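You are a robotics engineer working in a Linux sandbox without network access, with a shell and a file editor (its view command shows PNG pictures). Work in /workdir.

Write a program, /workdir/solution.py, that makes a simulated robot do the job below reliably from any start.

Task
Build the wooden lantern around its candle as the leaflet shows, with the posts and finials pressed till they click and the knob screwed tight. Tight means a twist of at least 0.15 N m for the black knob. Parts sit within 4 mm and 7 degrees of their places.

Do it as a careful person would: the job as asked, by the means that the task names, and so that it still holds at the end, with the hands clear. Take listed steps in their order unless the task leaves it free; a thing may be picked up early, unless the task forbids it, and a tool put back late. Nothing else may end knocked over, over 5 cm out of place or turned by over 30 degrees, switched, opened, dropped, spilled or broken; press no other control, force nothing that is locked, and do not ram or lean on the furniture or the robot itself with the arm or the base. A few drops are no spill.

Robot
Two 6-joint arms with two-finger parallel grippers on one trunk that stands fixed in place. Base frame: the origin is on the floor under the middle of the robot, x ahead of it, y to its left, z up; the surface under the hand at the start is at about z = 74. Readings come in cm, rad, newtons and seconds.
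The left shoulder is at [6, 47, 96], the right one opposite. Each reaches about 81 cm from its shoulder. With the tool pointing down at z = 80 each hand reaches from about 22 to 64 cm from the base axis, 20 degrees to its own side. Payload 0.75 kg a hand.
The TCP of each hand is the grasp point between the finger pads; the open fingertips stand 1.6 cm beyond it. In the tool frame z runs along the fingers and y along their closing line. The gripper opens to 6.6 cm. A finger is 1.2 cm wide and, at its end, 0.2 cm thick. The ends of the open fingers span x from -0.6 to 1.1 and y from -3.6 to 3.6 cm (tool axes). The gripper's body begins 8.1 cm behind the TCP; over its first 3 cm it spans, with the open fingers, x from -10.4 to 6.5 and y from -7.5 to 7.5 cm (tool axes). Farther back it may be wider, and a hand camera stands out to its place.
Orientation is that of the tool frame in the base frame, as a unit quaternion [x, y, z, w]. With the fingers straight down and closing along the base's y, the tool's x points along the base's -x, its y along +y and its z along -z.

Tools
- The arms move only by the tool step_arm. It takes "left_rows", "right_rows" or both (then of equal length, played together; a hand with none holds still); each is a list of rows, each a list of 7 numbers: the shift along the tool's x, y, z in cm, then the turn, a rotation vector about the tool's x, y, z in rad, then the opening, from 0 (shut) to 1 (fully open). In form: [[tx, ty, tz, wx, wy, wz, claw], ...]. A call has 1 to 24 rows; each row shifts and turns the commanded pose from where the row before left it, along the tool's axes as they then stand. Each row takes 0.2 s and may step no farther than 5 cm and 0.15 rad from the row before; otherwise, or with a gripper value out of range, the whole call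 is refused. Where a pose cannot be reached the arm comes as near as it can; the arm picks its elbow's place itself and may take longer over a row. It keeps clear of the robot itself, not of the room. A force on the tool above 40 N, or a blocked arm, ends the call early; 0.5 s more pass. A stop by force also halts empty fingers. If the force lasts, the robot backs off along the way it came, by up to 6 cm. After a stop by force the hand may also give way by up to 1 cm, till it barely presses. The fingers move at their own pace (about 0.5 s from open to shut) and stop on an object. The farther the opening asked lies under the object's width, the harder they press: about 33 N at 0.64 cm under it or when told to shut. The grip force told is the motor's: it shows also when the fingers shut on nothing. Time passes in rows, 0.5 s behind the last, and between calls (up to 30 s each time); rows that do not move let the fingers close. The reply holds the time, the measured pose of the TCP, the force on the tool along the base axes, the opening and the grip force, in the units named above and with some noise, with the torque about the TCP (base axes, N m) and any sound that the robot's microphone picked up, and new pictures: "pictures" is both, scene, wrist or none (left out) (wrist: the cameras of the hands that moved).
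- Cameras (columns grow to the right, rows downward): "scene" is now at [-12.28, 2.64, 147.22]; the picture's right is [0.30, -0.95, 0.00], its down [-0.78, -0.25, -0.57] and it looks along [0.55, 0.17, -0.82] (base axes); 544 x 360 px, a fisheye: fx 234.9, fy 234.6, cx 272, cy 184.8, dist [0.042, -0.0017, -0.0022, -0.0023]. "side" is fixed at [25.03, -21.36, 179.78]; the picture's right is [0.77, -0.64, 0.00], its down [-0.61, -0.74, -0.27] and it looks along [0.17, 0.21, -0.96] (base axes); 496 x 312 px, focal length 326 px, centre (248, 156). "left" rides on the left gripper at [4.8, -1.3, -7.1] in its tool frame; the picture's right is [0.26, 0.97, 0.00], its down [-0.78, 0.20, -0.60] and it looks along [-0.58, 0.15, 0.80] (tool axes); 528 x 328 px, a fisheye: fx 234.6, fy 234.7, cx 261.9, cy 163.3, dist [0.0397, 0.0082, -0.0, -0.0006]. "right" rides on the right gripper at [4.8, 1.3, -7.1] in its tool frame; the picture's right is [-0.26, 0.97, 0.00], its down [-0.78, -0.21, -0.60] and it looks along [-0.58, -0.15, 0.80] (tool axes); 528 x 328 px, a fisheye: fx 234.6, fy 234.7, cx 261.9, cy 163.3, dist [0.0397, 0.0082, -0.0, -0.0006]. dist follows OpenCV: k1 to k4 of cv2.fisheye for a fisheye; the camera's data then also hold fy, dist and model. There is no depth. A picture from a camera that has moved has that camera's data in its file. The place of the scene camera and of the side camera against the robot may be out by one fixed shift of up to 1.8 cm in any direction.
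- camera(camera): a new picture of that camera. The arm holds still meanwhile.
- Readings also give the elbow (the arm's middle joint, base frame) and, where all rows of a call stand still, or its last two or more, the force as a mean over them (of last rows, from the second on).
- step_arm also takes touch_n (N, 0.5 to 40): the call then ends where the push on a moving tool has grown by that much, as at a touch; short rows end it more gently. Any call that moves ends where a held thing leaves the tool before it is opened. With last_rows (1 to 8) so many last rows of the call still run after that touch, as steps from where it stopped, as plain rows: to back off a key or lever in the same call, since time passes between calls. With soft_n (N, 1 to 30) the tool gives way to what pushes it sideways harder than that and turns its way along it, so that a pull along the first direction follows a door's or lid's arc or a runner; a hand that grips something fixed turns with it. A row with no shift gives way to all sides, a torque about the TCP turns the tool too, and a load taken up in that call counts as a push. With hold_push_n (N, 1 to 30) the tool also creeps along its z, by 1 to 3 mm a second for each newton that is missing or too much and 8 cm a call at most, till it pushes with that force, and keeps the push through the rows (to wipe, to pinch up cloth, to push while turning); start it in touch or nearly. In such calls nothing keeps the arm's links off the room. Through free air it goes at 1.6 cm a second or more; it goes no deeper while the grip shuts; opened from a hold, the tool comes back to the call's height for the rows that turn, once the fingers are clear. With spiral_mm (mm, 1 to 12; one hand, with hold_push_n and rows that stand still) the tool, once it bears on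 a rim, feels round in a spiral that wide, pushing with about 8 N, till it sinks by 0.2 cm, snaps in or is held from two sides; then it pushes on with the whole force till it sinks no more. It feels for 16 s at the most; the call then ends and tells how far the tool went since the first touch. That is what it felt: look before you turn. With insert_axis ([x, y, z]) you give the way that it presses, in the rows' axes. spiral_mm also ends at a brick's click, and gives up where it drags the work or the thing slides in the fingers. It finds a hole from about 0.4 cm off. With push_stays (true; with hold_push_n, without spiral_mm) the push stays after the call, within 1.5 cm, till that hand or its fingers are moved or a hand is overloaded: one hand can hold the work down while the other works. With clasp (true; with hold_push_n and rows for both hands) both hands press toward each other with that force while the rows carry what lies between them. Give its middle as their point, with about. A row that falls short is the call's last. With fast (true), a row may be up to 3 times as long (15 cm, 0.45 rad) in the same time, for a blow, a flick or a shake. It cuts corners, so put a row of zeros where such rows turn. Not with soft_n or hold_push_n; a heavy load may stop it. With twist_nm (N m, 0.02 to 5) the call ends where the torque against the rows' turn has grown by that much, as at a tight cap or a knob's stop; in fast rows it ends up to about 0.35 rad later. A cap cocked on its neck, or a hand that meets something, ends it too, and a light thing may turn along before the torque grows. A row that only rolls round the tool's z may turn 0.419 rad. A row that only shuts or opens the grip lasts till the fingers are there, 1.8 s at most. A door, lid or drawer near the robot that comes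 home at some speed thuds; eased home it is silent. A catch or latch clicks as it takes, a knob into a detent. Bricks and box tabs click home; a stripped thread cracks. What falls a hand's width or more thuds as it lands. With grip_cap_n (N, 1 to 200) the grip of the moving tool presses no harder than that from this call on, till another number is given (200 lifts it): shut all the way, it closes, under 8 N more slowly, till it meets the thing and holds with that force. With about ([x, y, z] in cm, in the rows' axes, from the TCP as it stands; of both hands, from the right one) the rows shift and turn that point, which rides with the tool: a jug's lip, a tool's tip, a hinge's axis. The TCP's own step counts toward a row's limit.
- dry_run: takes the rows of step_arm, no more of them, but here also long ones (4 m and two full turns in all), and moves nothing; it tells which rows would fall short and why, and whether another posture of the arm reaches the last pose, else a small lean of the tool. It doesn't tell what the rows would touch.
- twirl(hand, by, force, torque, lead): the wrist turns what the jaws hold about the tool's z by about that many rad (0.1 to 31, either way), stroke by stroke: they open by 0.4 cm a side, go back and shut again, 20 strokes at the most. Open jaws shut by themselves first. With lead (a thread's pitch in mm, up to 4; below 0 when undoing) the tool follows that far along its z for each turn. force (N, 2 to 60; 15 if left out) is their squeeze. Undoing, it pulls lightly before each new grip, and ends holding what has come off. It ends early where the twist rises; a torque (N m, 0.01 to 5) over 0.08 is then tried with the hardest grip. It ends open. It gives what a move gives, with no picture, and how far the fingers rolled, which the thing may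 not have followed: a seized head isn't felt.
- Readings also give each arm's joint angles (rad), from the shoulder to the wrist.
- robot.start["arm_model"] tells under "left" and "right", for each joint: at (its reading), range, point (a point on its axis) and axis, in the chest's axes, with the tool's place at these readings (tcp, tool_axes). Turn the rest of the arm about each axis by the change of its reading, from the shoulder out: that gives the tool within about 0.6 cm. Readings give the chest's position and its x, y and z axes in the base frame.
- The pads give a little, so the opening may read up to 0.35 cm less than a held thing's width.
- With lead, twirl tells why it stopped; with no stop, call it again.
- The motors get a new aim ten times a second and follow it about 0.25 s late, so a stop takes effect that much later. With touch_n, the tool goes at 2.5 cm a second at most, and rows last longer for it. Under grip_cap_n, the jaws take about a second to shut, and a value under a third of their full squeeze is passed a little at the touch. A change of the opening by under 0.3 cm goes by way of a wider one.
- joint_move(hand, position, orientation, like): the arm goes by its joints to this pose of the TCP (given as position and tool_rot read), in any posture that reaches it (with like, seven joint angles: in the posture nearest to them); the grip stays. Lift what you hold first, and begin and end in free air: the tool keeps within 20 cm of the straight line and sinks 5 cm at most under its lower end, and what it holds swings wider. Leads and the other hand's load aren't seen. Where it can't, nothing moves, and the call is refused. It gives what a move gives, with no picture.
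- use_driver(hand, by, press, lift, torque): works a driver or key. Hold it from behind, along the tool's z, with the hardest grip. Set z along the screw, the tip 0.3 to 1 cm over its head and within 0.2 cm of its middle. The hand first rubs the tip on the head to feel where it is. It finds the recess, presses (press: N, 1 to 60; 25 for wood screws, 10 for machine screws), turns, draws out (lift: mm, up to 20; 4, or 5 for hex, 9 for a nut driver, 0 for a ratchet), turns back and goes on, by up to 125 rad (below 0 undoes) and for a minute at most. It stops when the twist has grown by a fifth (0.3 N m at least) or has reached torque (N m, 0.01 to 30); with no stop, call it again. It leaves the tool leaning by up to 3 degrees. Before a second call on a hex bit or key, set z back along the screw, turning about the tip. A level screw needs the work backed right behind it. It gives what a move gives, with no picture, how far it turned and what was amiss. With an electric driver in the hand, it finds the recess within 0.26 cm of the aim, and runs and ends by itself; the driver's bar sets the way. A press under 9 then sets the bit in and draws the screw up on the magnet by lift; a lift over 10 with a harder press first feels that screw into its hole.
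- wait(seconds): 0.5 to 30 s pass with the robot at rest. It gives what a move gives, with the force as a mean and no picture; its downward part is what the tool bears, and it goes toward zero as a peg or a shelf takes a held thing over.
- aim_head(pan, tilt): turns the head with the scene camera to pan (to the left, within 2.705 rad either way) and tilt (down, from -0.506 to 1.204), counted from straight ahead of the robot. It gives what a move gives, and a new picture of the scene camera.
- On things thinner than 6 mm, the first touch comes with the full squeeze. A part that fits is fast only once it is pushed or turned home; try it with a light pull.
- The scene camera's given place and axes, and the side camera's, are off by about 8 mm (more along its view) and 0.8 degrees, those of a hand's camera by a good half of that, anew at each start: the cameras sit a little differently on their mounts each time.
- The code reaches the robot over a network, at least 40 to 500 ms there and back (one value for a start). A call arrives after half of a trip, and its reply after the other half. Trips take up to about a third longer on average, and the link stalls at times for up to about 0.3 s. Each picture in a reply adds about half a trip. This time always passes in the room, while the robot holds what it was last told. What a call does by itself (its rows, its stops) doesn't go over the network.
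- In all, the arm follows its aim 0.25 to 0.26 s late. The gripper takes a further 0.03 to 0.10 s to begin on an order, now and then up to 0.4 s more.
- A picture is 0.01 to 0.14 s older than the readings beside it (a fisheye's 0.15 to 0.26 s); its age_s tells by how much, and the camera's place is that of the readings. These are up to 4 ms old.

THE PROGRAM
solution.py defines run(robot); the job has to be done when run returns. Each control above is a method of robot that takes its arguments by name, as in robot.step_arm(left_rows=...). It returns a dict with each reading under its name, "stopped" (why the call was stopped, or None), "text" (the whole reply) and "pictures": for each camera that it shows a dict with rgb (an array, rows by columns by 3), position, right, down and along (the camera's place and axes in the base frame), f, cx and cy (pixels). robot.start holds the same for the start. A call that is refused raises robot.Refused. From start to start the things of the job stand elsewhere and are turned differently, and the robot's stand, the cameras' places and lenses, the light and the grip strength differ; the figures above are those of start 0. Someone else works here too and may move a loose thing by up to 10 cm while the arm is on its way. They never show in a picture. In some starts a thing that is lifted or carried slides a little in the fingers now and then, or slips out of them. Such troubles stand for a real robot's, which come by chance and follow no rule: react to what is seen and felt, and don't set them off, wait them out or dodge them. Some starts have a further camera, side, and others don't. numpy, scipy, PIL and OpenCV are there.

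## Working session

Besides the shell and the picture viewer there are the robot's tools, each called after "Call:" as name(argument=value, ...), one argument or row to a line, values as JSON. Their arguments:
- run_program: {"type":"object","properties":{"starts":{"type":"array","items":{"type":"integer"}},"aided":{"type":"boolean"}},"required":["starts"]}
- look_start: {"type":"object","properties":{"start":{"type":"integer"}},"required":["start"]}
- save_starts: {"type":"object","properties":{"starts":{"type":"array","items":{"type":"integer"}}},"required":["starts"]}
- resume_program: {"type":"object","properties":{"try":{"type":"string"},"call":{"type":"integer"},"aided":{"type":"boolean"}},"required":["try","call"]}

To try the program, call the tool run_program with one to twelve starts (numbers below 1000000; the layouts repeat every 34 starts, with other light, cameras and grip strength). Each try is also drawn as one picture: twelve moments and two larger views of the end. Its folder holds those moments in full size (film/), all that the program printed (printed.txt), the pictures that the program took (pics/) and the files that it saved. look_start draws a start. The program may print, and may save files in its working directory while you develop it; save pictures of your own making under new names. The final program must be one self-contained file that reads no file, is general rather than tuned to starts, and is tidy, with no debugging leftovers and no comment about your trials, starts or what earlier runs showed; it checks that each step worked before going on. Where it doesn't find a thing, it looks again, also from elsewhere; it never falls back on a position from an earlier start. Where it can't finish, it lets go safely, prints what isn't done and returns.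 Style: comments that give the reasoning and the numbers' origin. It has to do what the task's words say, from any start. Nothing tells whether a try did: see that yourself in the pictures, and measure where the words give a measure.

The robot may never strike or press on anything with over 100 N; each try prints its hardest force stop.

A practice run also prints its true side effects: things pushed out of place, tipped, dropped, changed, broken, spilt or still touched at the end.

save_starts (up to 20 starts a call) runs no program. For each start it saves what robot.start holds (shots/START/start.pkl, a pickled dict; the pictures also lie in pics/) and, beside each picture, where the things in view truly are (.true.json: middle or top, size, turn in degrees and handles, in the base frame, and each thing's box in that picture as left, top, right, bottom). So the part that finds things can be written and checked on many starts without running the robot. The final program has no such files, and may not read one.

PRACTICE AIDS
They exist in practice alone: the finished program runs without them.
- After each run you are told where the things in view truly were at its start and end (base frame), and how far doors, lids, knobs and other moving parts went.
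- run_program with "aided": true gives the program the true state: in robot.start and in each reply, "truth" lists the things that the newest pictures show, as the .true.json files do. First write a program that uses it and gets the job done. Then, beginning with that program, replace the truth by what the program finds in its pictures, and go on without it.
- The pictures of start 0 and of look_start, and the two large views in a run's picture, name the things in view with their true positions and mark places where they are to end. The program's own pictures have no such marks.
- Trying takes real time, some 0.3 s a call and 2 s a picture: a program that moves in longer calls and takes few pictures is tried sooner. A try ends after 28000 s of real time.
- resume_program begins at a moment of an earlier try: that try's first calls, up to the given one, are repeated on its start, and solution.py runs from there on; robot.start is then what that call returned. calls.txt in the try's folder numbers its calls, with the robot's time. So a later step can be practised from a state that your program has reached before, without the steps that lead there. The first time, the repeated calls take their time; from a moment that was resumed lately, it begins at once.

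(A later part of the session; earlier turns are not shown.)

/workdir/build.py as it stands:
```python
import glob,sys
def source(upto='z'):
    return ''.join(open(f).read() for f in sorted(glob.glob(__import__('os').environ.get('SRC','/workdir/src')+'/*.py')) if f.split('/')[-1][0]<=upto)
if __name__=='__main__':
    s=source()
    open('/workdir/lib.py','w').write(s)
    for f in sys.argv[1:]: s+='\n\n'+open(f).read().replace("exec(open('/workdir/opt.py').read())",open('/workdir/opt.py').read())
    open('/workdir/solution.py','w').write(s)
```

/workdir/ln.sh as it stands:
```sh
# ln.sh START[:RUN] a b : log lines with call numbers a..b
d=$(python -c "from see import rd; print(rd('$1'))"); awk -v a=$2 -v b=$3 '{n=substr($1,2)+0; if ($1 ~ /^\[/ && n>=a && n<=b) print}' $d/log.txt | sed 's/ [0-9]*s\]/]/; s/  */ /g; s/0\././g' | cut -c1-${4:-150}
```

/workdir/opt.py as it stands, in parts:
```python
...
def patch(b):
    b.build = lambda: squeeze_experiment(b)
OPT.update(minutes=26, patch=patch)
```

Call:
run_program(
  starts=[92,93,94,95,96,97,98,99,100,101,109,113],
  aided=true,
)

```text
start 92: the program crashed; ended at 163 s after 52 calls; force stops 0; side effects: none; picture: runs/024_start92/film.png
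truly, at the start (base frame, cm): lantern base middle [58.8, 3.8, 75.3], turned -95.0 degrees; candle dish middle [54.3, -30.6, 75.2], turned -178.0 degrees; battery candle middle [71.3, -43.7, 78.4], turned 2.0 degrees; cross panel middle [44.0, 39.5, 80.9], turned -90.0 degrees; cross panel middle [49.2, 39.5, 80.9], turned -90.0 degrees; cross panel middle [54.4, 39.5, 80.9], turned -90.0 degrees; cross panel middle [59.6, 39.5, 80.9], turned -90.0 degrees; roof plate middle [65.9, -28.3, 79.4], turned 170.0 degrees; large roof block middle [44.1, -34.0, 75.1], turned 179.0 degrees; medium roof block middle [42.9, -24.7, 75.1], turned -90.0 degrees; white bead middle [41.0, 16.5, 74.9], turned -115.0 degrees; corner post middle [44.0, 26.5, 82.0], turned -90.0 degrees; corner post middle [49.2, 26.5, 82.0], turned -90.0 degrees; corner post middle [54.4, 26.5, 82.0], turned -90.0 degrees; corner post middle [59.6, 26.5, 82.0], turned -90.0 degrees; black knob middle [33.6, 15.6, 75.5], turned -151.0 degrees
truly, at the end (base frame, cm): lantern base middle [58.8, 3.8, 75.3], turned -95.0 degrees; candle dish middle [54.3, -30.6, 75.2], turned -178.0 degrees; battery candle middle [71.3, -43.7, 78.4], turned 2.0 degrees; cross panel middle [44.0, 39.5, 80.9], turned -90.0 degrees; cross panel middle [49.2, 39.5, 80.9], turned -90.0 degrees; cross panel middle [54.4, 39.5, 80.9], turned -90.0 degrees; cross panel middle [59.6, 39.5, 80.9], turned -90.0 degrees; roof plate middle [65.9, -28.3, 79.4], turned 170.0 degrees; large roof block middle [44.1, -34.0, 75.1], turned 179.0 degrees; medium roof block middle [42.9, -24.7, 75.1], turned -90.0 degrees; white bead middle [41.0, 16.5, 74.9], turned -115.0 degrees; corner post middle [44.0, 26.5, 82.0], turned -90.0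 degrees; corner post middle [49.2, 26.5, 82.0], turned -90.0 degrees; corner post middle [54.4, 26.5, 82.0], turned -90.0 degrees; corner post middle [59.6, 26.5, 82.0], turned -90.0 degrees; black knob middle [33.6, 15.6, 75.5], turned -151.0 degrees
FAILED ['survey'] AttributeError("Can't get local object 'patch.<locals>.<lambda>'")
Traceback (most recent call last):
  File "solution.py", line 2708, in run
    checkpoint(b, "end"); print('calls', PX[0].n, 'pics', NPIC[0], 'cpu %.0f' % time.process_time(), 'left', len(b.todo), 'skipped', OPT['skipped'])
    ~~~~~~~~~~^^^^^^^^^^
  File "solution.py", line 2645, in checkpoint
    with open(f'cp{PX[0].n}.pkl', 'wb') as f: Pk(f).dump(b)
                                              ~~~~~~~~~~^^^
AttributeError: Can't get local object 'patch.<locals>.<lambda>'

start 93: the program crashed; ended at 87 s after 35 calls; force stops 0; side effects: none; picture: runs/024_start93/film.png
truly, at the start (base frame, cm): lantern base middle [58.6, -3.3, 75.3], turned -92.0 degrees; candle dish middle [62.7, -57.4, 74.7], turned -99.0 degrees; battery candle middle [59.1, -43.9, 78.9], turned 25.0 degrees; cross panel middle [46.7, 28.4, 80.9], turned -96.0 degrees; cross panel middle [51.9, 27.9, 80.9], turned -96.0 degrees; cross panel middle [57.1, 27.3, 80.9], turned -96.0 degrees; cross panel middle [62.2, 26.8, 80.9], turned -96.0 degrees; roof plate middle [55.1, -29.9, 79.6], turned -27.0 degrees; large roof block middle [38.7, -11.0, 74.6], turned -139.0 degrees; medium roof block middle [48.7, -20.5, 74.6], turned -54.0 degrees; small roof block middle [39.6, -42.2, 75.1], turned -179.0 degrees; white bead middle [47.7, 0.0, 74.9], turned -149.0 degrees; corner post middle [45.4, 15.5, 82.0], turned -96.0 degrees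; corner post middle [50.6, 14.9, 82.0], turned -96.0 degrees; corner post middle [55.7, 14.4, 82.0], turned -96.0 degrees; corner post middle [60.9, 13.9, 82.0], turned -96.0 degrees
truly, at the end (base frame, cm): lantern base middle [58.6, -3.3, 75.3], turned -92.0 degrees; candle dish middle [62.7, -57.4, 74.7], turned -99.0 degrees; battery candle middle [59.1, -43.9, 78.9], turned 25.0 degrees; cross panel middle [46.7, 28.4, 80.9], turned -96.0 degrees; cross panel middle [51.9, 27.9, 80.9], turned -96.0 degrees; cross panel middle [57.1, 27.3, 80.9], turned -96.0 degrees; cross panel middle [62.2, 26.8, 80.9], turned -96.0 degrees; roof plate middle [55.1, -29.9, 79.6], turned -27.0 degrees; large roof block middle [38.7, -11.0, 74.6], turned -139.0 degrees; medium roof block middle [48.7, -20.5, 74.6], turned -54.0 degrees; small roof block middle [39.6, -42.2, 75.1], turned -179.0 degrees; white bead middle [47.7, 0.0, 74.9], turned -149.0 degrees; corner post middle [45.4, 15.5, 82.0], turned -96.0 degrees; corner post middle [50.6, 14.9, 82.0], turned -96.0 degrees; corner post middle [55.7, 14.4, 82.0], turned -96.0 degrees; corner post middle [60.9, 13.9, 82.0], turned -96.0 degrees
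FAILED ['survey'] AttributeError("Can't get local object 'patch.<locals>.<lambda>'")
Traceback (most recent call last):
  File "solution.py", line 2708, in run
    checkpoint(b, "end"); print('calls', PX[0].n, 'pics', NPIC[0], 'cpu %.0f' % time.process_time(), 'left', len(b.todo), 'skipped', OPT['skipped'])
    ~~~~~~~~~~^^^^^^^^^^
  File "solution.py", line 2645, in checkpoint
    with open(f'cp{PX[0].n}.pkl', 'wb') as f: Pk(f).dump(b)
                                              ~~~~~~~~~~^^^
AttributeError: Can't get local object 'patch.<locals>.<lambda>'

start 94: the program crashed; ended at 88 s after 35 calls; force stops 0; side effects: none; picture: runs/024_start94/film.png
truly, at the start (base frame, cm): lantern base middle [50.7, -7.5, 75.3], turned -112.0 degrees; candle dish middle [47.5, -49.4, 75.2], turned -76.0 degrees; battery candle middle [54.7, -48.1, 78.9], turned -90.0 degrees; cross panel middle [39.0, 24.5, 80.9], turned -90.0 degrees; cross panel middle [44.2, 24.5, 80.9], turned -90.0 degrees; cross panel middle [49.4, 24.5, 80.9], turned -90.0 degrees; cross panel middle [54.6, 24.5, 80.9], turned -90.0 degrees; roof plate middle [53.8, -32.9, 79.6], turned 156.0 degrees; large roof block middle [34.9, -13.9, 74.6], turned -84.0 degrees; medium roof block middle [42.0, -36.9, 75.1], turned -114.0 degrees; small roof block middle [62.8, -42.3, 74.6], turned 102.0 degrees; white bead middle [33.6, 35.1, 74.9], turned 29.0 degrees; corner post middle [39.0, 11.5, 82.0], turned -90.0 degrees; corner post middle [44.2, 11.5, 82.0], turned -90.0 degrees; corner post middle [49.4, 11.5, 82.0], turned -90.0 degrees; corner post middle [54.6, 11.5, 82.0], turned -90.0 degrees
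truly, at the end (base frame, cm): lantern base middle [50.7, -7.5, 75.3], turned -112.0 degrees; candle dish middle [47.5, -49.4, 75.2], turned -76.0 degrees; battery candle middle [54.7, -48.1, 78.9], turned -90.0 degrees; cross panel middle [39.0, 24.5, 80.9], turned -90.0 degrees; cross panel middle [44.2, 24.5, 80.9], turned -90.0 degrees; cross panel middle [49.4, 24.5, 80.9], turned -90.0 degrees; cross panel middle [54.6, 24.5, 80.9], turned -90.0 degrees; roof plate middle [53.8, -32.9, 79.6], turned 156.0 degrees; large roof block middle [34.9, -13.9, 74.6], turned -84.0 degrees; medium roof block middle [42.0, -36.9, 75.1], turned -114.0 degrees; small roof block middle [62.8, -42.3, 74.6], turned 102.0 degrees; white bead middle [33.6, 35.1, 74.9], turned 29.0 degrees; corner post middle [39.0, 11.5, 82.0], turned -90.0 degrees; corner post middle [44.2, 11.5, 82.0], turned -90.0 degrees; corner post middle [49.4, 11.5, 82.0], turned -90.0 degrees; corner post middle [54.6, 11.5, 82.0], turned -90.0 degrees
FAILED ['survey'] AttributeError("Can't get local object 'patch.<locals>.<lambda>'")
Traceback (most recent call last):
  File "solution.py", line 2708, in run
    checkpoint(b, "end"); print('calls', PX[0].n, 'pics', NPIC[0], 'cpu %.0f' % time.process_time(), 'left', len(b.todo), 'skipped', OPT['skipped'])
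    ~~~~~~~~~~^^^^^^^^^^
  File "solution.py", line 2645, in checkpoint
    with open(f'cp{PX[0].n}.pkl', 'wb') as f: Pk(f).dump(b)
                                              ~~~~~~~~~~^^^
AttributeError: Can't get local object 'patch.<locals>.<lambda>'

start 95: the program crashed; ended at 90 s after 35 calls; force stops 0; side effects: none; picture: runs/024_start95/film.png
truly, at the start (base frame, cm): lantern base middle [46.9, 7.7, 75.3], turned -176.0 degrees; candle dish middle [50.5, -28.9, 75.2], turned 38.0 degrees; battery candle middle [44.9, -43.9, 78.4], turned -94.0 degrees; cross panel middle [44.2, 40.0, 80.9], turned -80.0 degrees; cross panel middle [49.4, 40.9, 80.9], turned -80.0 degrees; cross panel middle [54.5, 41.8, 80.9], turned -80.0 degrees; cross panel middle [59.6, 42.7, 80.9], turned -80.0 degrees; roof plate middle [54.2, -15.3, 79.6], turned 6.0 degrees; large roof block middle [33.1, -3.6, 74.6], turned 63.0 degrees; medium roof block middle [43.0, -17.7, 75.1], turned 68.0 degrees; small roof block middle [30.2, -26.9, 74.6], turned 170.0 degrees; white bead middle [63.9, 36.5, 75.4], turned 102.0 degrees; corner post middle [46.5, 27.2, 82.0], turned -80.0 degrees; corner post middle [51.6, 28.1, 82.0], turned -80.0 degrees; corner post middle [56.8, 29.0, 82.0], turned -80.0 degrees; corner post middle [61.9, 29.9, 82.0], turned -80.0 degrees
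truly, at the end (base frame, cm): lantern base middle [46.9, 7.7, 75.3], turned -176.0 degrees; candle dish middle [50.5, -28.9, 75.2], turned 38.0 degrees; battery candle middle [44.9, -43.9, 78.4], turned -94.0 degrees; cross panel middle [44.2, 40.0, 80.9], turned -80.0 degrees; cross panel middle [49.4, 40.9, 80.9], turned -80.0 degrees; cross panel middle [54.5, 41.8, 80.9], turned -80.0 degrees; cross panel middle [59.6, 42.7, 80.9], turned -80.0 degrees; roof plate middle [54.2, -15.3, 79.6], turned 6.0 degrees; large roof block middle [33.1, -3.6, 74.6], turned 63.0 degrees; medium roof block middle [43.0, -17.7, 75.1], turned 68.0 degrees; small roof block middle [30.2, -26.9, 74.6], turned 170.0 degrees; white bead middle [63.9, 36.5, 75.4], turned 102.0 degrees; corner post middle [46.5, 27.2, 82.0], turned -80.0 degrees; corner post middle [51.6, 28.1, 82.0], turned -80.0 degrees; corner post middle [56.8, 29.0, 82.0], turned -80.0 degrees; corner post middle [61.9, 29.9, 82.0], turned -80.0 degrees
FAILED ['survey'] AttributeError("Can't get local object 'patch.<locals>.<lambda>'")
Traceback (most recent call last):
  File "solution.py", line 2708, in run
    checkpoint(b, "end"); print('calls', PX[0].n, 'pics', NPIC[0], 'cpu %.0f' % time.process_time(), 'left', len(b.todo), 'skipped', OPT['skipped'])
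    ~~~~~~~~~~^^^^^^^^^^
  File "solution.py", line 2645, in checkpoint
    with open(f'cp{PX[0].n}.pkl', 'wb') as f: Pk(f).dump(b)
                                              ~~~~~~~~~~^^^
AttributeError: Can't get local object 'patch.<locals>.<lambda>'

start 96: the program crashed; ended at 160 s after 53 calls; force stops 0; side effects: none; picture: runs/024_start96/film.png
truly, at the start (base frame, cm): lantern base middle [63.2, 12.8, 75.3], turned -95.0 degrees; candle dish middle [55.5, -39.2, 74.7], turned 31.0 degrees; battery candle middle [59.8, -29.2, 78.9], turned 46.0 degrees; cross panel middle [50.3, 46.5, 80.9], turned -95.0 degrees; cross panel middle [55.5, 46.0, 80.9], turned -95.0 degrees; cross panel middle [60.6, 45.5, 80.9], turned -95.0 degrees; cross panel middle [65.8, 45.0, 80.9], turned -95.0 degrees; roof plate middle [56.4, -8.0, 79.6], turned -21.0 degrees; large roof block middle [47.9, -11.2, 75.1], turned -90.0 degrees; medium roof block middle [44.3, -19.7, 75.1], turned 34.0 degrees; small roof block middle [48.9, -30.2, 75.1], turned -144.0 degrees; white bead middle [41.6, 46.0, 75.4], turned -173.0 degrees; corner post middle [49.1, 33.5, 82.0], turned -95.0 degrees; corner post middle [54.3, 33.0, 82.0], turned -95.0 degrees; corner post middle [59.4, 32.6, 82.0], turned -95.0 degrees; corner post middle [64.6, 32.1, 82.0], turned -95.0 degrees
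truly, at the end (base frame, cm): lantern base middle [63.2, 12.8, 75.3], turned -95.0 degrees; candle dish middle [55.5, -39.2, 74.7], turned 31.0 degrees; battery candle middle [59.8, -29.2, 78.9], turned 46.0 degrees; cross panel middle [50.3, 46.5, 80.9], turned -95.0 degrees; cross panel middle [55.5, 46.0, 80.9], turned -95.0 degrees; cross panel middle [60.6, 45.5, 80.9], turned -95.0 degrees; cross panel middle [65.8, 45.0, 80.9], turned -95.0 degrees; roof plate middle [56.4, -8.0, 79.6], turned -21.0 degrees; large roof block middle [47.9, -11.2, 75.1], turned -90.0 degrees; medium roof block middle [44.3, -19.7, 75.1], turned 34.0 degrees; small roof block middle [48.9, -30.2, 75.1], turned -144.0 degrees; white bead middle [41.6, 46.0, 75.4], turned -173.0 degrees; corner post middle [49.1, 33.5, 82.0], turned -95.0 degrees; corner post middle [54.3, 33.0, 82.0], turned -95.0 degrees; corner post middle [59.4, 32.6, 82.0], turned -95.0 degrees; corner post middle [64.6, 32.1, 82.0], turned -95.0 degrees
FAILED ['survey'] AttributeError("Can't get local object 'patch.<locals>.<lambda>'")
Traceback (most recent call last):
  File "solution.py", line 2708, in run
    checkpoint(b, "end"); print('calls', PX[0].n, 'pics', NPIC[0], 'cpu %.0f' % time.process_time(), 'left', len(b.todo), 'skipped', OPT['skipped'])
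    ~~~~~~~~~~^^^^^^^^^^
  File "solution.py", line 2645, in checkpoint
    with open(f'cp{PX[0].n}.pkl', 'wb') as f: Pk(f).dump(b)
                                              ~~~~~~~~~~^^^
AttributeError: Can't get local object 'patch.<locals>.<lambda>'

start 97: the program crashed; ended at 147 s after 48 calls; force stops 0; side effects: none; picture: runs/024_start97/film.png
truly, at the start (base frame, cm): lantern base middle [51.2, 6.1, 75.3], turned 105.0 degrees; candle dish middle [37.4, -28.6, 75.2], turned 82.0 degrees; battery candle middle [76.2, -21.9, 78.4], turned -65.0 degrees; cross panel middle [45.6, 42.5, 80.9], turned -87.0 degrees; cross panel middle [50.8, 42.7, 80.9], turned -87.0 degrees; cross panel middle [56.0, 43.0, 80.9], turned -87.0 degrees; cross panel middle [61.2, 43.2, 80.9], turned -87.0 degrees; roof plate middle [57.1, -12.8, 79.5], turned -96.0 degrees; large roof block middle [34.6, 10.5, 74.6], turned 20.0 degrees; medium roof block middle [33.5, 2.0, 74.6], turned 110.0 degrees; small roof block middle [74.6, -30.8, 74.6], turned -4.0 degrees; white bead middle [36.6, 17.9, 74.9], turned -155.0 degrees; corner post middle [46.2, 29.5, 82.0], turned -87.0 degrees; corner post middle [51.4, 29.7, 82.0], turned -87.0 degrees; corner post middle [56.6, 30.0, 82.0], turned -87.0 degrees; corner post middle [61.8, 30.2, 82.0], turned -87.0 degrees
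truly, at the end (base frame, cm): lantern base middle [51.2, 6.1, 75.3], turned 105.0 degrees; candle dish middle [37.4, -28.6, 75.2], turned 82.0 degrees; battery candle middle [76.2, -21.9, 78.4], turned -65.0 degrees; cross panel middle [45.6, 42.5, 80.9], turned -87.0 degrees; cross panel middle [50.8, 42.7, 80.9], turned -87.0 degrees; cross panel middle [56.0, 43.0, 80.9], turned -87.0 degrees; cross panel middle [61.2, 43.2, 80.9], turned -87.0 degrees; roof plate middle [57.1, -12.8, 79.5], turned -96.0 degrees; large roof block middle [34.6, 10.5, 74.6], turned 20.0 degrees; medium roof block middle [33.5, 2.0, 74.6], turned 110.0 degrees; small roof block middle [74.6, -30.8, 74.6], turned -4.0 degrees; white bead middle [36.6, 17.9, 74.9], turned -155.0 degrees; corner post middle [46.2, 29.5, 82.0], turned -87.0 degrees; corner post middle [51.4, 29.7, 82.0], turned -87.0 degrees; corner post middle [56.6, 30.0, 82.0], turned -87.0 degrees; corner post middle [61.8, 30.2, 82.0], turned -87.0 degrees
FAILED ['survey'] AttributeError("Can't get local object 'patch.<locals>.<lambda>'")
Traceback (most recent call last):
  File "solution.py", line 2708, in run
    checkpoint(b, "end"); print('calls', PX[0].n, 'pics', NPIC[0], 'cpu %.0f' % time.process_time(), 'left', len(b.todo), 'skipped', OPT['skipped'])
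    ~~~~~~~~~~^^^^^^^^^^
  File "solution.py", line 2645, in checkpoint
    with open(f'cp{PX[0].n}.pkl', 'wb') as f: Pk(f).dump(b)
                                              ~~~~~~~~~~^^^
AttributeError: Can't get local object 'patch.<locals>.<lambda>'

start 98: the program crashed; ended at 91 s after 39 calls; force stops 0; side effects: none; picture: runs/024_start98/film.png
truly, at the start (base frame, cm): lantern base middle [48.8, -5.3, 75.3], turned -141.0 degrees; candle dish middle [56.3, -55.6, 74.7], turned 91.0 degrees; battery candle middle [64.1, -44.4, 78.4], turned -116.0 degrees; cross panel middle [37.6, 32.2, 80.9], turned -86.0 degrees; cross panel middle [42.8, 32.6, 80.9], turned -86.0 degrees; cross panel middle [48.0, 33.0, 80.9], turned -86.0 degrees; cross panel middle [53.2, 33.4, 80.9], turned -86.0 degrees; roof plate middle [41.8, -30.3, 78.4], turned -177.0 degrees; large roof block middle [30.9, -8.2, 74.6], turned -119.0 degrees; medium roof block middle [39.7, -39.9, 75.1], turned 83.0 degrees; small roof block middle [52.9, -25.4, 75.1], turned -88.0 degrees; white bead middle [30.3, 13.5, 75.4], turned 125.0 degrees; corner post middle [38.6, 19.2, 82.0], turned -86.0 degrees; corner post middle [43.8, 19.6, 82.0], turned -86.0 degrees; corner post middle [49.0, 20.0, 82.0], turned -86.0 degrees; corner post middle [54.2, 20.4, 82.0], turned -86.0 degrees
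truly, at the end (base frame, cm): lantern base middle [48.8, -5.3, 75.3], turned -141.0 degrees; candle dish middle [56.3, -55.6, 74.7], turned 91.0 degrees; battery candle middle [64.1, -44.4, 78.4], turned -116.0 degrees; cross panel middle [37.6, 32.2, 80.9], turned -86.0 degrees; cross panel middle [42.8, 32.6, 80.9], turned -86.0 degrees; cross panel middle [48.0, 33.0, 80.9], turned -86.0 degrees; cross panel middle [53.2, 33.4, 80.9], turned -86.0 degrees; roof plate middle [41.8, -30.3, 78.4], turned -177.0 degrees; large roof block middle [30.9, -8.2, 74.6], turned -119.0 degrees; medium roof block middle [39.7, -39.9, 75.1], turned 83.0 degrees; small roof block middle [52.9, -25.4, 75.1], turned -88.0 degrees; white bead middle [30.3, 13.5, 75.4], turned 125.0 degrees; corner post middle [38.6, 19.2, 82.0], turned -86.0 degrees; corner post middle [43.8, 19.6, 82.0], turned -86.0 degrees; corner post middle [49.0, 20.0, 82.0], turned -86.0 degrees; corner post middle [54.2, 20.4, 82.0], turned -86.0 degrees
FAILED ['survey'] AttributeError("Can't get local object 'patch.<locals>.<lambda>'")
Traceback (most recent call last):
  File "solution.py", line 2708, in run
    checkpoint(b, "end"); print('calls', PX[0].n, 'pics', NPIC[0], 'cpu %.0f' % time.process_time(), 'left', len(b.todo), 'skipped', OPT['skipped'])
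    ~~~~~~~~~~^^^^^^^^^^
  File "solution.py", line 2645, in checkpoint
    with open(f'cp{PX[0].n}.pkl', 'wb') as f: Pk(f).dump(b)
                                              ~~~~~~~~~~^^^
AttributeError: Can't get local object 'patch.<locals>.<lambda>'

start 99: the program crashed; ended at 108 s after 41 calls; force stops 0; side effects: none; picture: runs/024_start99/film.png
truly, at the start (base frame, cm): lantern base middle [57.4, -2.8, 75.3], turned -155.0 degrees; candle dish middle [48.9, -43.1, 75.2], turned -159.0 degrees; battery candle middle [57.5, -42.4, 78.9], turned 110.0 degrees; cross panel middle [49.6, 29.3, 80.9], turned -90.0 degrees; cross panel middle [54.8, 29.2, 80.9], turned -90.0 degrees; cross panel middle [60.0, 29.2, 80.9], turned -90.0 degrees; cross panel middle [65.2, 29.2, 80.9], turned -90.0 degrees; roof plate middle [60.5, -29.5, 79.6], turned -90.0 degrees; large roof block middle [40.0, -12.1, 74.6], turned 7.0 degrees; medium roof block middle [74.8, -43.9, 74.6], turned -66.0 degrees; small roof block middle [60.5, -56.8, 74.6], turned -78.0 degrees; white bead middle [65.7, 42.7, 74.9], turned 51.0 degrees; corner post middle [49.6, 16.3, 82.0], turned -90.0 degrees; corner post middle [54.8, 16.2, 82.0], turned -90.0 degrees; corner post middle [60.0, 16.2, 82.0], turned -90.0 degrees; corner post middle [65.2, 16.2, 82.0], turned -90.0 degrees
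truly, at the end (base frame, cm): lantern base middle [57.4, -2.8, 75.3], turned -155.0 degrees; candle dish middle [48.9, -43.1, 75.2], turned -159.0 degrees; battery candle middle [57.5, -42.4, 78.9], turned 110.0 degrees; cross panel middle [49.6, 29.3, 80.9], turned -90.0 degrees; cross panel middle [54.8, 29.2, 80.9], turned -90.0 degrees; cross panel middle [60.0, 29.2, 80.9], turned -90.0 degrees; cross panel middle [65.2, 29.2, 80.9], turned -90.0 degrees; roof plate middle [60.5, -29.5, 79.6], turned -90.0 degrees; large roof block middle [40.0, -12.1, 74.6], turned 7.0 degrees; medium roof block middle [74.8, -43.9, 74.6], turned -66.0 degrees; small roof block middle [60.5, -56.8, 74.6], turned -78.0 degrees; white bead middle [65.7, 42.7, 74.9], turned 51.0 degrees; corner post middle [49.6, 16.3, 82.0], turned -90.0 degrees; corner post middle [54.8, 16.2, 82.0], turned -90.0 degrees; corner post middle [60.0, 16.2, 82.0], turned -90.0 degrees; corner post middle [65.2, 16.2, 82.0], turned -90.0 degrees
FAILED ['survey'] AttributeError("Can't get local object 'patch.<locals>.<lambda>'")
Traceback (most recent call last):
  File "solution.py", line 2708, in run
    checkpoint(b, "end"); print('calls', PX[0].n, 'pics', NPIC[0], 'cpu %.0f' % time.process_time(), 'left', len(b.todo), 'skipped', OPT['skipped'])
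    ~~~~~~~~~~^^^^^^^^^^
  File "solution.py", line 2645, in checkpoint
    with open(f'cp{PX[0].n}.pkl', 'wb') as f: Pk(f).dump(b)
                                              ~~~~~~~~~~^^^
AttributeError: Can't get local object 'patch.<locals>.<lambda>'

start 100: the program crashed; ended at 83 s after 35 calls; force stops 0; side effects: none; picture: runs/024_start100/film.png
truly, at the start (base frame, cm): lantern base middle [48.6, -0.7, 75.3], turned 91.0 degrees; candle dish middle [42.7, -38.4, 75.2], turned -64.0 degrees; battery candle middle [47.0, -51.0, 78.4], turned 81.0 degrees; cross panel middle [39.8, 35.2, 80.9], turned -89.0 degrees; cross panel middle [45.0, 35.3, 80.9], turned -89.0 degrees; cross panel middle [50.2, 35.4, 80.9], turned -89.0 degrees; cross panel middle [55.4, 35.5, 80.9], turned -89.0 degrees; roof plate middle [47.6, -22.7, 79.6], turned 100.0 degrees; large roof block middle [32.5, 0.1, 74.6], turned -33.0 degrees; medium roof block middle [33.1, -32.1, 75.1], turned -40.0 degrees; small roof block middle [56.3, -20.9, 75.1], turned 55.0 degrees; white bead middle [64.9, 26.6, 74.9], turned 150.0 degrees; corner post middle [40.0, 22.2, 82.0], turned -89.0 degrees; corner post middle [45.2, 22.3, 82.0], turned -89.0 degrees; corner post middle [50.4, 22.4, 82.0], turned -89.0 degrees; corner post middle [55.6, 22.5, 82.0], turned -89.0 degrees
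truly, at the end (base frame, cm): lantern base middle [48.6, -0.7, 75.3], turned 91.0 degrees; candle dish middle [42.7, -38.4, 75.2], turned -64.0 degrees; battery candle middle [47.0, -51.0, 78.4], turned 81.0 degrees; cross panel middle [39.8, 35.2, 80.9], turned -89.0 degrees; cross panel middle [45.0, 35.3, 80.9], turned -89.0 degrees; cross panel middle [50.2, 35.4, 80.9], turned -89.0 degrees; cross panel middle [55.4, 35.5, 80.9], turned -89.0 degrees; roof plate middle [47.6, -22.7, 79.6], turned 100.0 degrees; large roof block middle [32.5, 0.1, 74.6], turned -33.0 degrees; medium roof block middle [33.1, -32.1, 75.1], turned -40.0 degrees; small roof block middle [56.3, -20.9, 75.1], turned 55.0 degrees; white bead middle [64.9, 26.6, 74.9], turned 150.0 degrees; corner post middle [40.0, 22.2, 82.0], turned -89.0 degrees; corner post middle [45.2, 22.3, 82.0], turned -89.0 degrees; corner post middle [50.4, 22.4, 82.0], turned -89.0 degrees; corner post middle [55.6, 22.5, 82.0], turned -89.0 degrees
FAILED ['survey'] AttributeError("Can't get local object 'patch.<locals>.<lambda>'")
Traceback (most recent call last):
  File "solution.py", line 2708, in run
    checkpoint(b, "end"); print('calls', PX[0].n, 'pics', NPIC[0], 'cpu %.0f' % time.process_time(), 'left', len(b.todo), 'skipped', OPT['skipped'])
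    ~~~~~~~~~~^^^^^^^^^^
  File "solution.py", line 2645, in checkpoint
    with open(f'cp{PX[0].n}.pkl', 'wb') as f: Pk(f).dump(b)
                                              ~~~~~~~~~~^^^
AttributeError: Can't get local object 'patch.<locals>.<lambda>'

start 101: the program crashed; ended at 95 s after 37 calls; force stops 0; side effects: none; picture: runs/024_start101/film.png
truly, at the start (base frame, cm): lantern base middle [53.1, 3.9, 75.3], turned 11.0 degrees; candle dish middle [70.2, -37.9, 74.7], turned 34.0 degrees; battery candle middle [61.7, -31.1, 78.4], turned 143.0 degrees; cross panel middle [38.7, 35.6, 80.9], turned -90.0 degrees; cross panel middle [43.9, 35.6, 80.9], turned -90.0 degrees; cross panel middle [49.1, 35.6, 80.9], turned -90.0 degrees; cross panel middle [54.3, 35.5, 80.9], turned -90.0 degrees; roof plate middle [45.4, -21.7, 79.6], turned 36.0 degrees; large roof block middle [28.8, -11.0, 74.6], turned 105.0 degrees; medium roof block middle [30.6, 7.5, 74.6], turned 7.0 degrees; small roof block middle [44.5, -51.7, 74.6], turned 143.0 degrees; white bead middle [41.4, 18.1, 75.4], turned -105.0 degrees; corner post middle [38.6, 22.6, 82.0], turned -90.0 degrees; corner post middle [43.8, 22.6, 82.0], turned -90.0 degrees; corner post middle [49.0, 22.6, 82.0], turned -90.0 degrees; corner post middle [54.2, 22.5, 82.0], turned -90.0 degrees
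truly, at the end (base frame, cm): lantern base middle [53.1, 3.9, 75.3], turned 11.0 degrees; candle dish middle [70.2, -37.9, 74.7], turned 34.0 degrees; battery candle middle [61.7, -31.1, 78.4], turned 143.0 degrees; cross panel middle [38.7, 35.6, 80.9], turned -90.0 degrees; cross panel middle [43.9, 35.6, 80.9], turned -90.0 degrees; cross panel middle [49.1, 35.6, 80.9], turned -90.0 degrees; cross panel middle [54.3, 35.5, 80.9], turned -90.0 degrees; roof plate middle [45.4, -21.7, 79.6], turned 36.0 degrees; large roof block middle [28.8, -11.0, 74.6], turned 105.0 degrees; medium roof block middle [30.6, 7.5, 74.6], turned 7.0 degrees; small roof block middle [44.5, -51.7, 74.6], turned 143.0 degrees; white bead middle [41.4, 18.1, 75.4], turned -105.0 degrees; corner post middle [38.6, 22.6, 82.0], turned -90.0 degrees; corner post middle [43.8, 22.6, 82.0], turned -90.0 degrees; corner post middle [49.0, 22.6, 82.0], turned -90.0 degrees; corner post middle [54.2, 22.5, 82.0], turned -90.0 degrees
FAILED ['survey'] AttributeError("Can't get local object 'patch.<locals>.<lambda>'")
Traceback (most recent call last):
  File "solution.py", line 2708, in run
    checkpoint(b, "end"); print('calls', PX[0].n, 'pics', NPIC[0], 'cpu %.0f' % time.process_time(), 'left', len(b.todo), 'skipped', OPT['skipped'])
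    ~~~~~~~~~~^^^^^^^^^^
  File "solution.py", line 2645, in checkpoint
    with open(f'cp{PX[0].n}.pkl', 'wb') as f: Pk(f).dump(b)
                                              ~~~~~~~~~~^^^
AttributeError: Can't get local object 'patch.<locals>.<lambda>'

start 109: the program crashed; ended at 83 s after 35 calls; force stops 0; side effects: none; picture: runs/024_start109/film.png
truly, at the start (base frame, cm): lantern base middle [59.2, -3.0, 75.3], turned 100.0 degrees; candle dish middle [38.5, -31.1, 75.2], turned 135.0 degrees; battery candle middle [69.4, -35.9, 78.4], turned 180.0 degrees; cross panel middle [46.9, 28.1, 80.9], turned -91.0 degrees; cross panel middle [52.1, 28.0, 80.9], turned -91.0 degrees; cross panel middle [57.3, 27.9, 80.9], turned -91.0 degrees; cross panel middle [62.5, 27.8, 80.9], turned -91.0 degrees; roof plate middle [52.3, -25.1, 79.6], turned -17.0 degrees; large roof block middle [31.8, -4.6, 74.6], turned -152.0 degrees; medium roof block middle [69.4, -46.6, 74.6], turned -122.0 degrees; small roof block middle [44.6, -45.8, 75.1], turned -147.0 degrees; white bead middle [34.1, 2.6, 74.9], turned -127.0 degrees; corner post middle [46.6, 15.2, 82.0], turned -91.0 degrees; corner post middle [51.8, 15.0, 82.0], turned -91.0 degrees; corner post middle [57.0, 14.9, 82.0], turned -91.0 degrees; corner post middle [62.2, 14.8, 82.0], turned -91.0 degrees
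truly, at the end (base frame, cm): lantern base middle [59.2, -3.0, 75.3], turned 100.0 degrees; candle dish middle [38.5, -31.1, 75.2], turned 135.0 degrees; battery candle middle [69.4, -35.9, 78.4], turned 180.0 degrees; cross panel middle [46.9, 28.1, 80.9], turned -91.0 degrees; cross panel middle [52.1, 28.0, 80.9], turned -91.0 degrees; cross panel middle [57.3, 27.9, 80.9], turned -91.0 degrees; cross panel middle [62.5, 27.8, 80.9], turned -91.0 degrees; roof plate middle [52.3, -25.1, 79.6], turned -17.0 degrees; large roof block middle [31.8, -4.6, 74.6], turned -152.0 degrees; medium roof block middle [69.4, -46.6, 74.6], turned -122.0 degrees; small roof block middle [44.6, -45.8, 75.1], turned -147.0 degrees; white bead middle [34.1, 2.6, 74.9], turned -127.0 degrees; corner post middle [46.6, 15.2, 82.0], turned -91.0 degrees; corner post middle [51.8, 15.0, 82.0], turned -91.0 degrees; corner post middle [57.0, 14.9, 82.0], turned -91.0 degrees; corner post middle [62.2, 14.8, 82.0], turned -91.0 degrees
FAILED ['survey'] AttributeError("Can't get local object 'patch.<locals>.<lambda>'")
Traceback (most recent call last):
  File "solution.py", line 2708, in run
    checkpoint(b, "end"); print('calls', PX[0].n, 'pics', NPIC[0], 'cpu %.0f' % time.process_time(), 'left', len(b.todo), 'skipped', OPT['skipped'])
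    ~~~~~~~~~~^^^^^^^^^^
  File "solution.py", line 2645, in checkpoint
    with open(f'cp{PX[0].n}.pkl', 'wb') as f: Pk(f).dump(b)
                                              ~~~~~~~~~~^^^
AttributeError: Can't get local object 'patch.<locals>.<lambda>'

start 113: the program crashed; ended at 106 s after 41 calls; force stops 0; side effects: none; picture: runs/024_start113/film.png
truly, at the start (base frame, cm): lantern base middle [41.8, -4.0, 75.3], turned -174.0 degrees; candle dish middle [40.1, -28.7, 75.2], turned 87.0 degrees; battery candle middle [33.3, -49.0, 78.4], turned -76.0 degrees; cross panel middle [40.1, 34.2, 80.9], turned -91.0 degrees; cross panel middle [45.3, 34.2, 80.9], turned -91.0 degrees; cross panel middle [50.5, 34.1, 80.9], turned -91.0 degrees; cross panel middle [55.7, 34.1, 80.9], turned -91.0 degrees; roof plate middle [58.6, -46.9, 79.0], turned -103.0 degrees; large roof block middle [46.1, -38.2, 75.1], turned 163.0 degrees; medium roof block middle [56.9, -11.3, 74.6], turned 93.0 degrees; small roof block middle [55.9, -31.5, 75.1], turned -49.0 degrees; white bead middle [51.9, 43.6, 74.9], turned 101.0 degrees; corner post middle [40.0, 21.2, 82.0], turned -91.0 degrees; corner post middle [45.2, 21.2, 82.0], turned -91.0 degrees; corner post middle [50.4, 21.1, 82.0], turned -91.0 degrees; corner post middle [55.6, 21.1, 82.0], turned -91.0 degrees
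truly, at the end (base frame, cm): lantern base middle [41.8, -4.0, 75.3], turned -174.0 degrees; candle dish middle [40.1, -28.7, 75.2], turned 87.0 degrees; battery candle middle [33.3, -49.0, 78.4], turned -76.0 degrees; cross panel middle [40.1, 34.2, 80.9], turned -91.0 degrees; cross panel middle [45.3, 34.2, 80.9], turned -91.0 degrees; cross panel middle [50.5, 34.1, 80.9], turned -91.0 degrees; cross panel middle [55.7, 34.1, 80.9], turned -91.0 degrees; roof plate middle [58.6, -46.9, 79.0], turned -103.0 degrees; large roof block middle [46.1, -38.2, 75.1], turned 163.0 degrees; medium roof block middle [56.9, -11.3, 74.6], turned 93.0 degrees; small roof block middle [55.9, -31.5, 75.1], turned -49.0 degrees; white bead middle [51.9, 43.6, 74.9], turned 101.0 degrees; corner post middle [40.0, 21.2, 82.0], turned -91.0 degrees; corner post middle [45.2, 21.2, 82.0], turned -91.0 degrees; corner post middle [50.4, 21.1, 82.0], turned -91.0 degrees; corner post middle [55.6, 21.1, 82.0], turned -91.0 degrees
FAILED ['survey'] AttributeError("Can't get local object 'patch.<locals>.<lambda>'")
Traceback (most recent call last):
  File "solution.py", line 2708, in run
    checkpoint(b, "end"); print('calls', PX[0].n, 'pics', NPIC[0], 'cpu %.0f' % time.process_time(), 'left', len(b.todo), 'skipped', OPT['skipped'])
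    ~~~~~~~~~~^^^^^^^^^^
  File "solution.py", line 2645, in checkpoint
    with open(f'cp{PX[0].n}.pkl', 'wb') as f: Pk(f).dump(b)
                                              ~~~~~~~~~~^^^
AttributeError: Can't get local object 'patch.<locals>.<lambda>'
```

```bash
cd /workdir; export OMP_NUM_THREADS=1 OPENBLAS_NUM_THREADS=1; sed -i 's/    b.build = lambda: squeeze_experiment(b)/    Builder.build = squeeze_experiment/' opt.py; python build.py harness.py; tail -3 opt.py; rm -rf runs/024_start*/pics; cp opt.py exp/opt_squeeze.py; df -h /workdir | tail -1
```

```text
def patch(b):
    Builder.build = squeeze_experiment
OPT.update(minutes=26, patch=patch)
/dev/vda        252G   11G   71G  14% /
```

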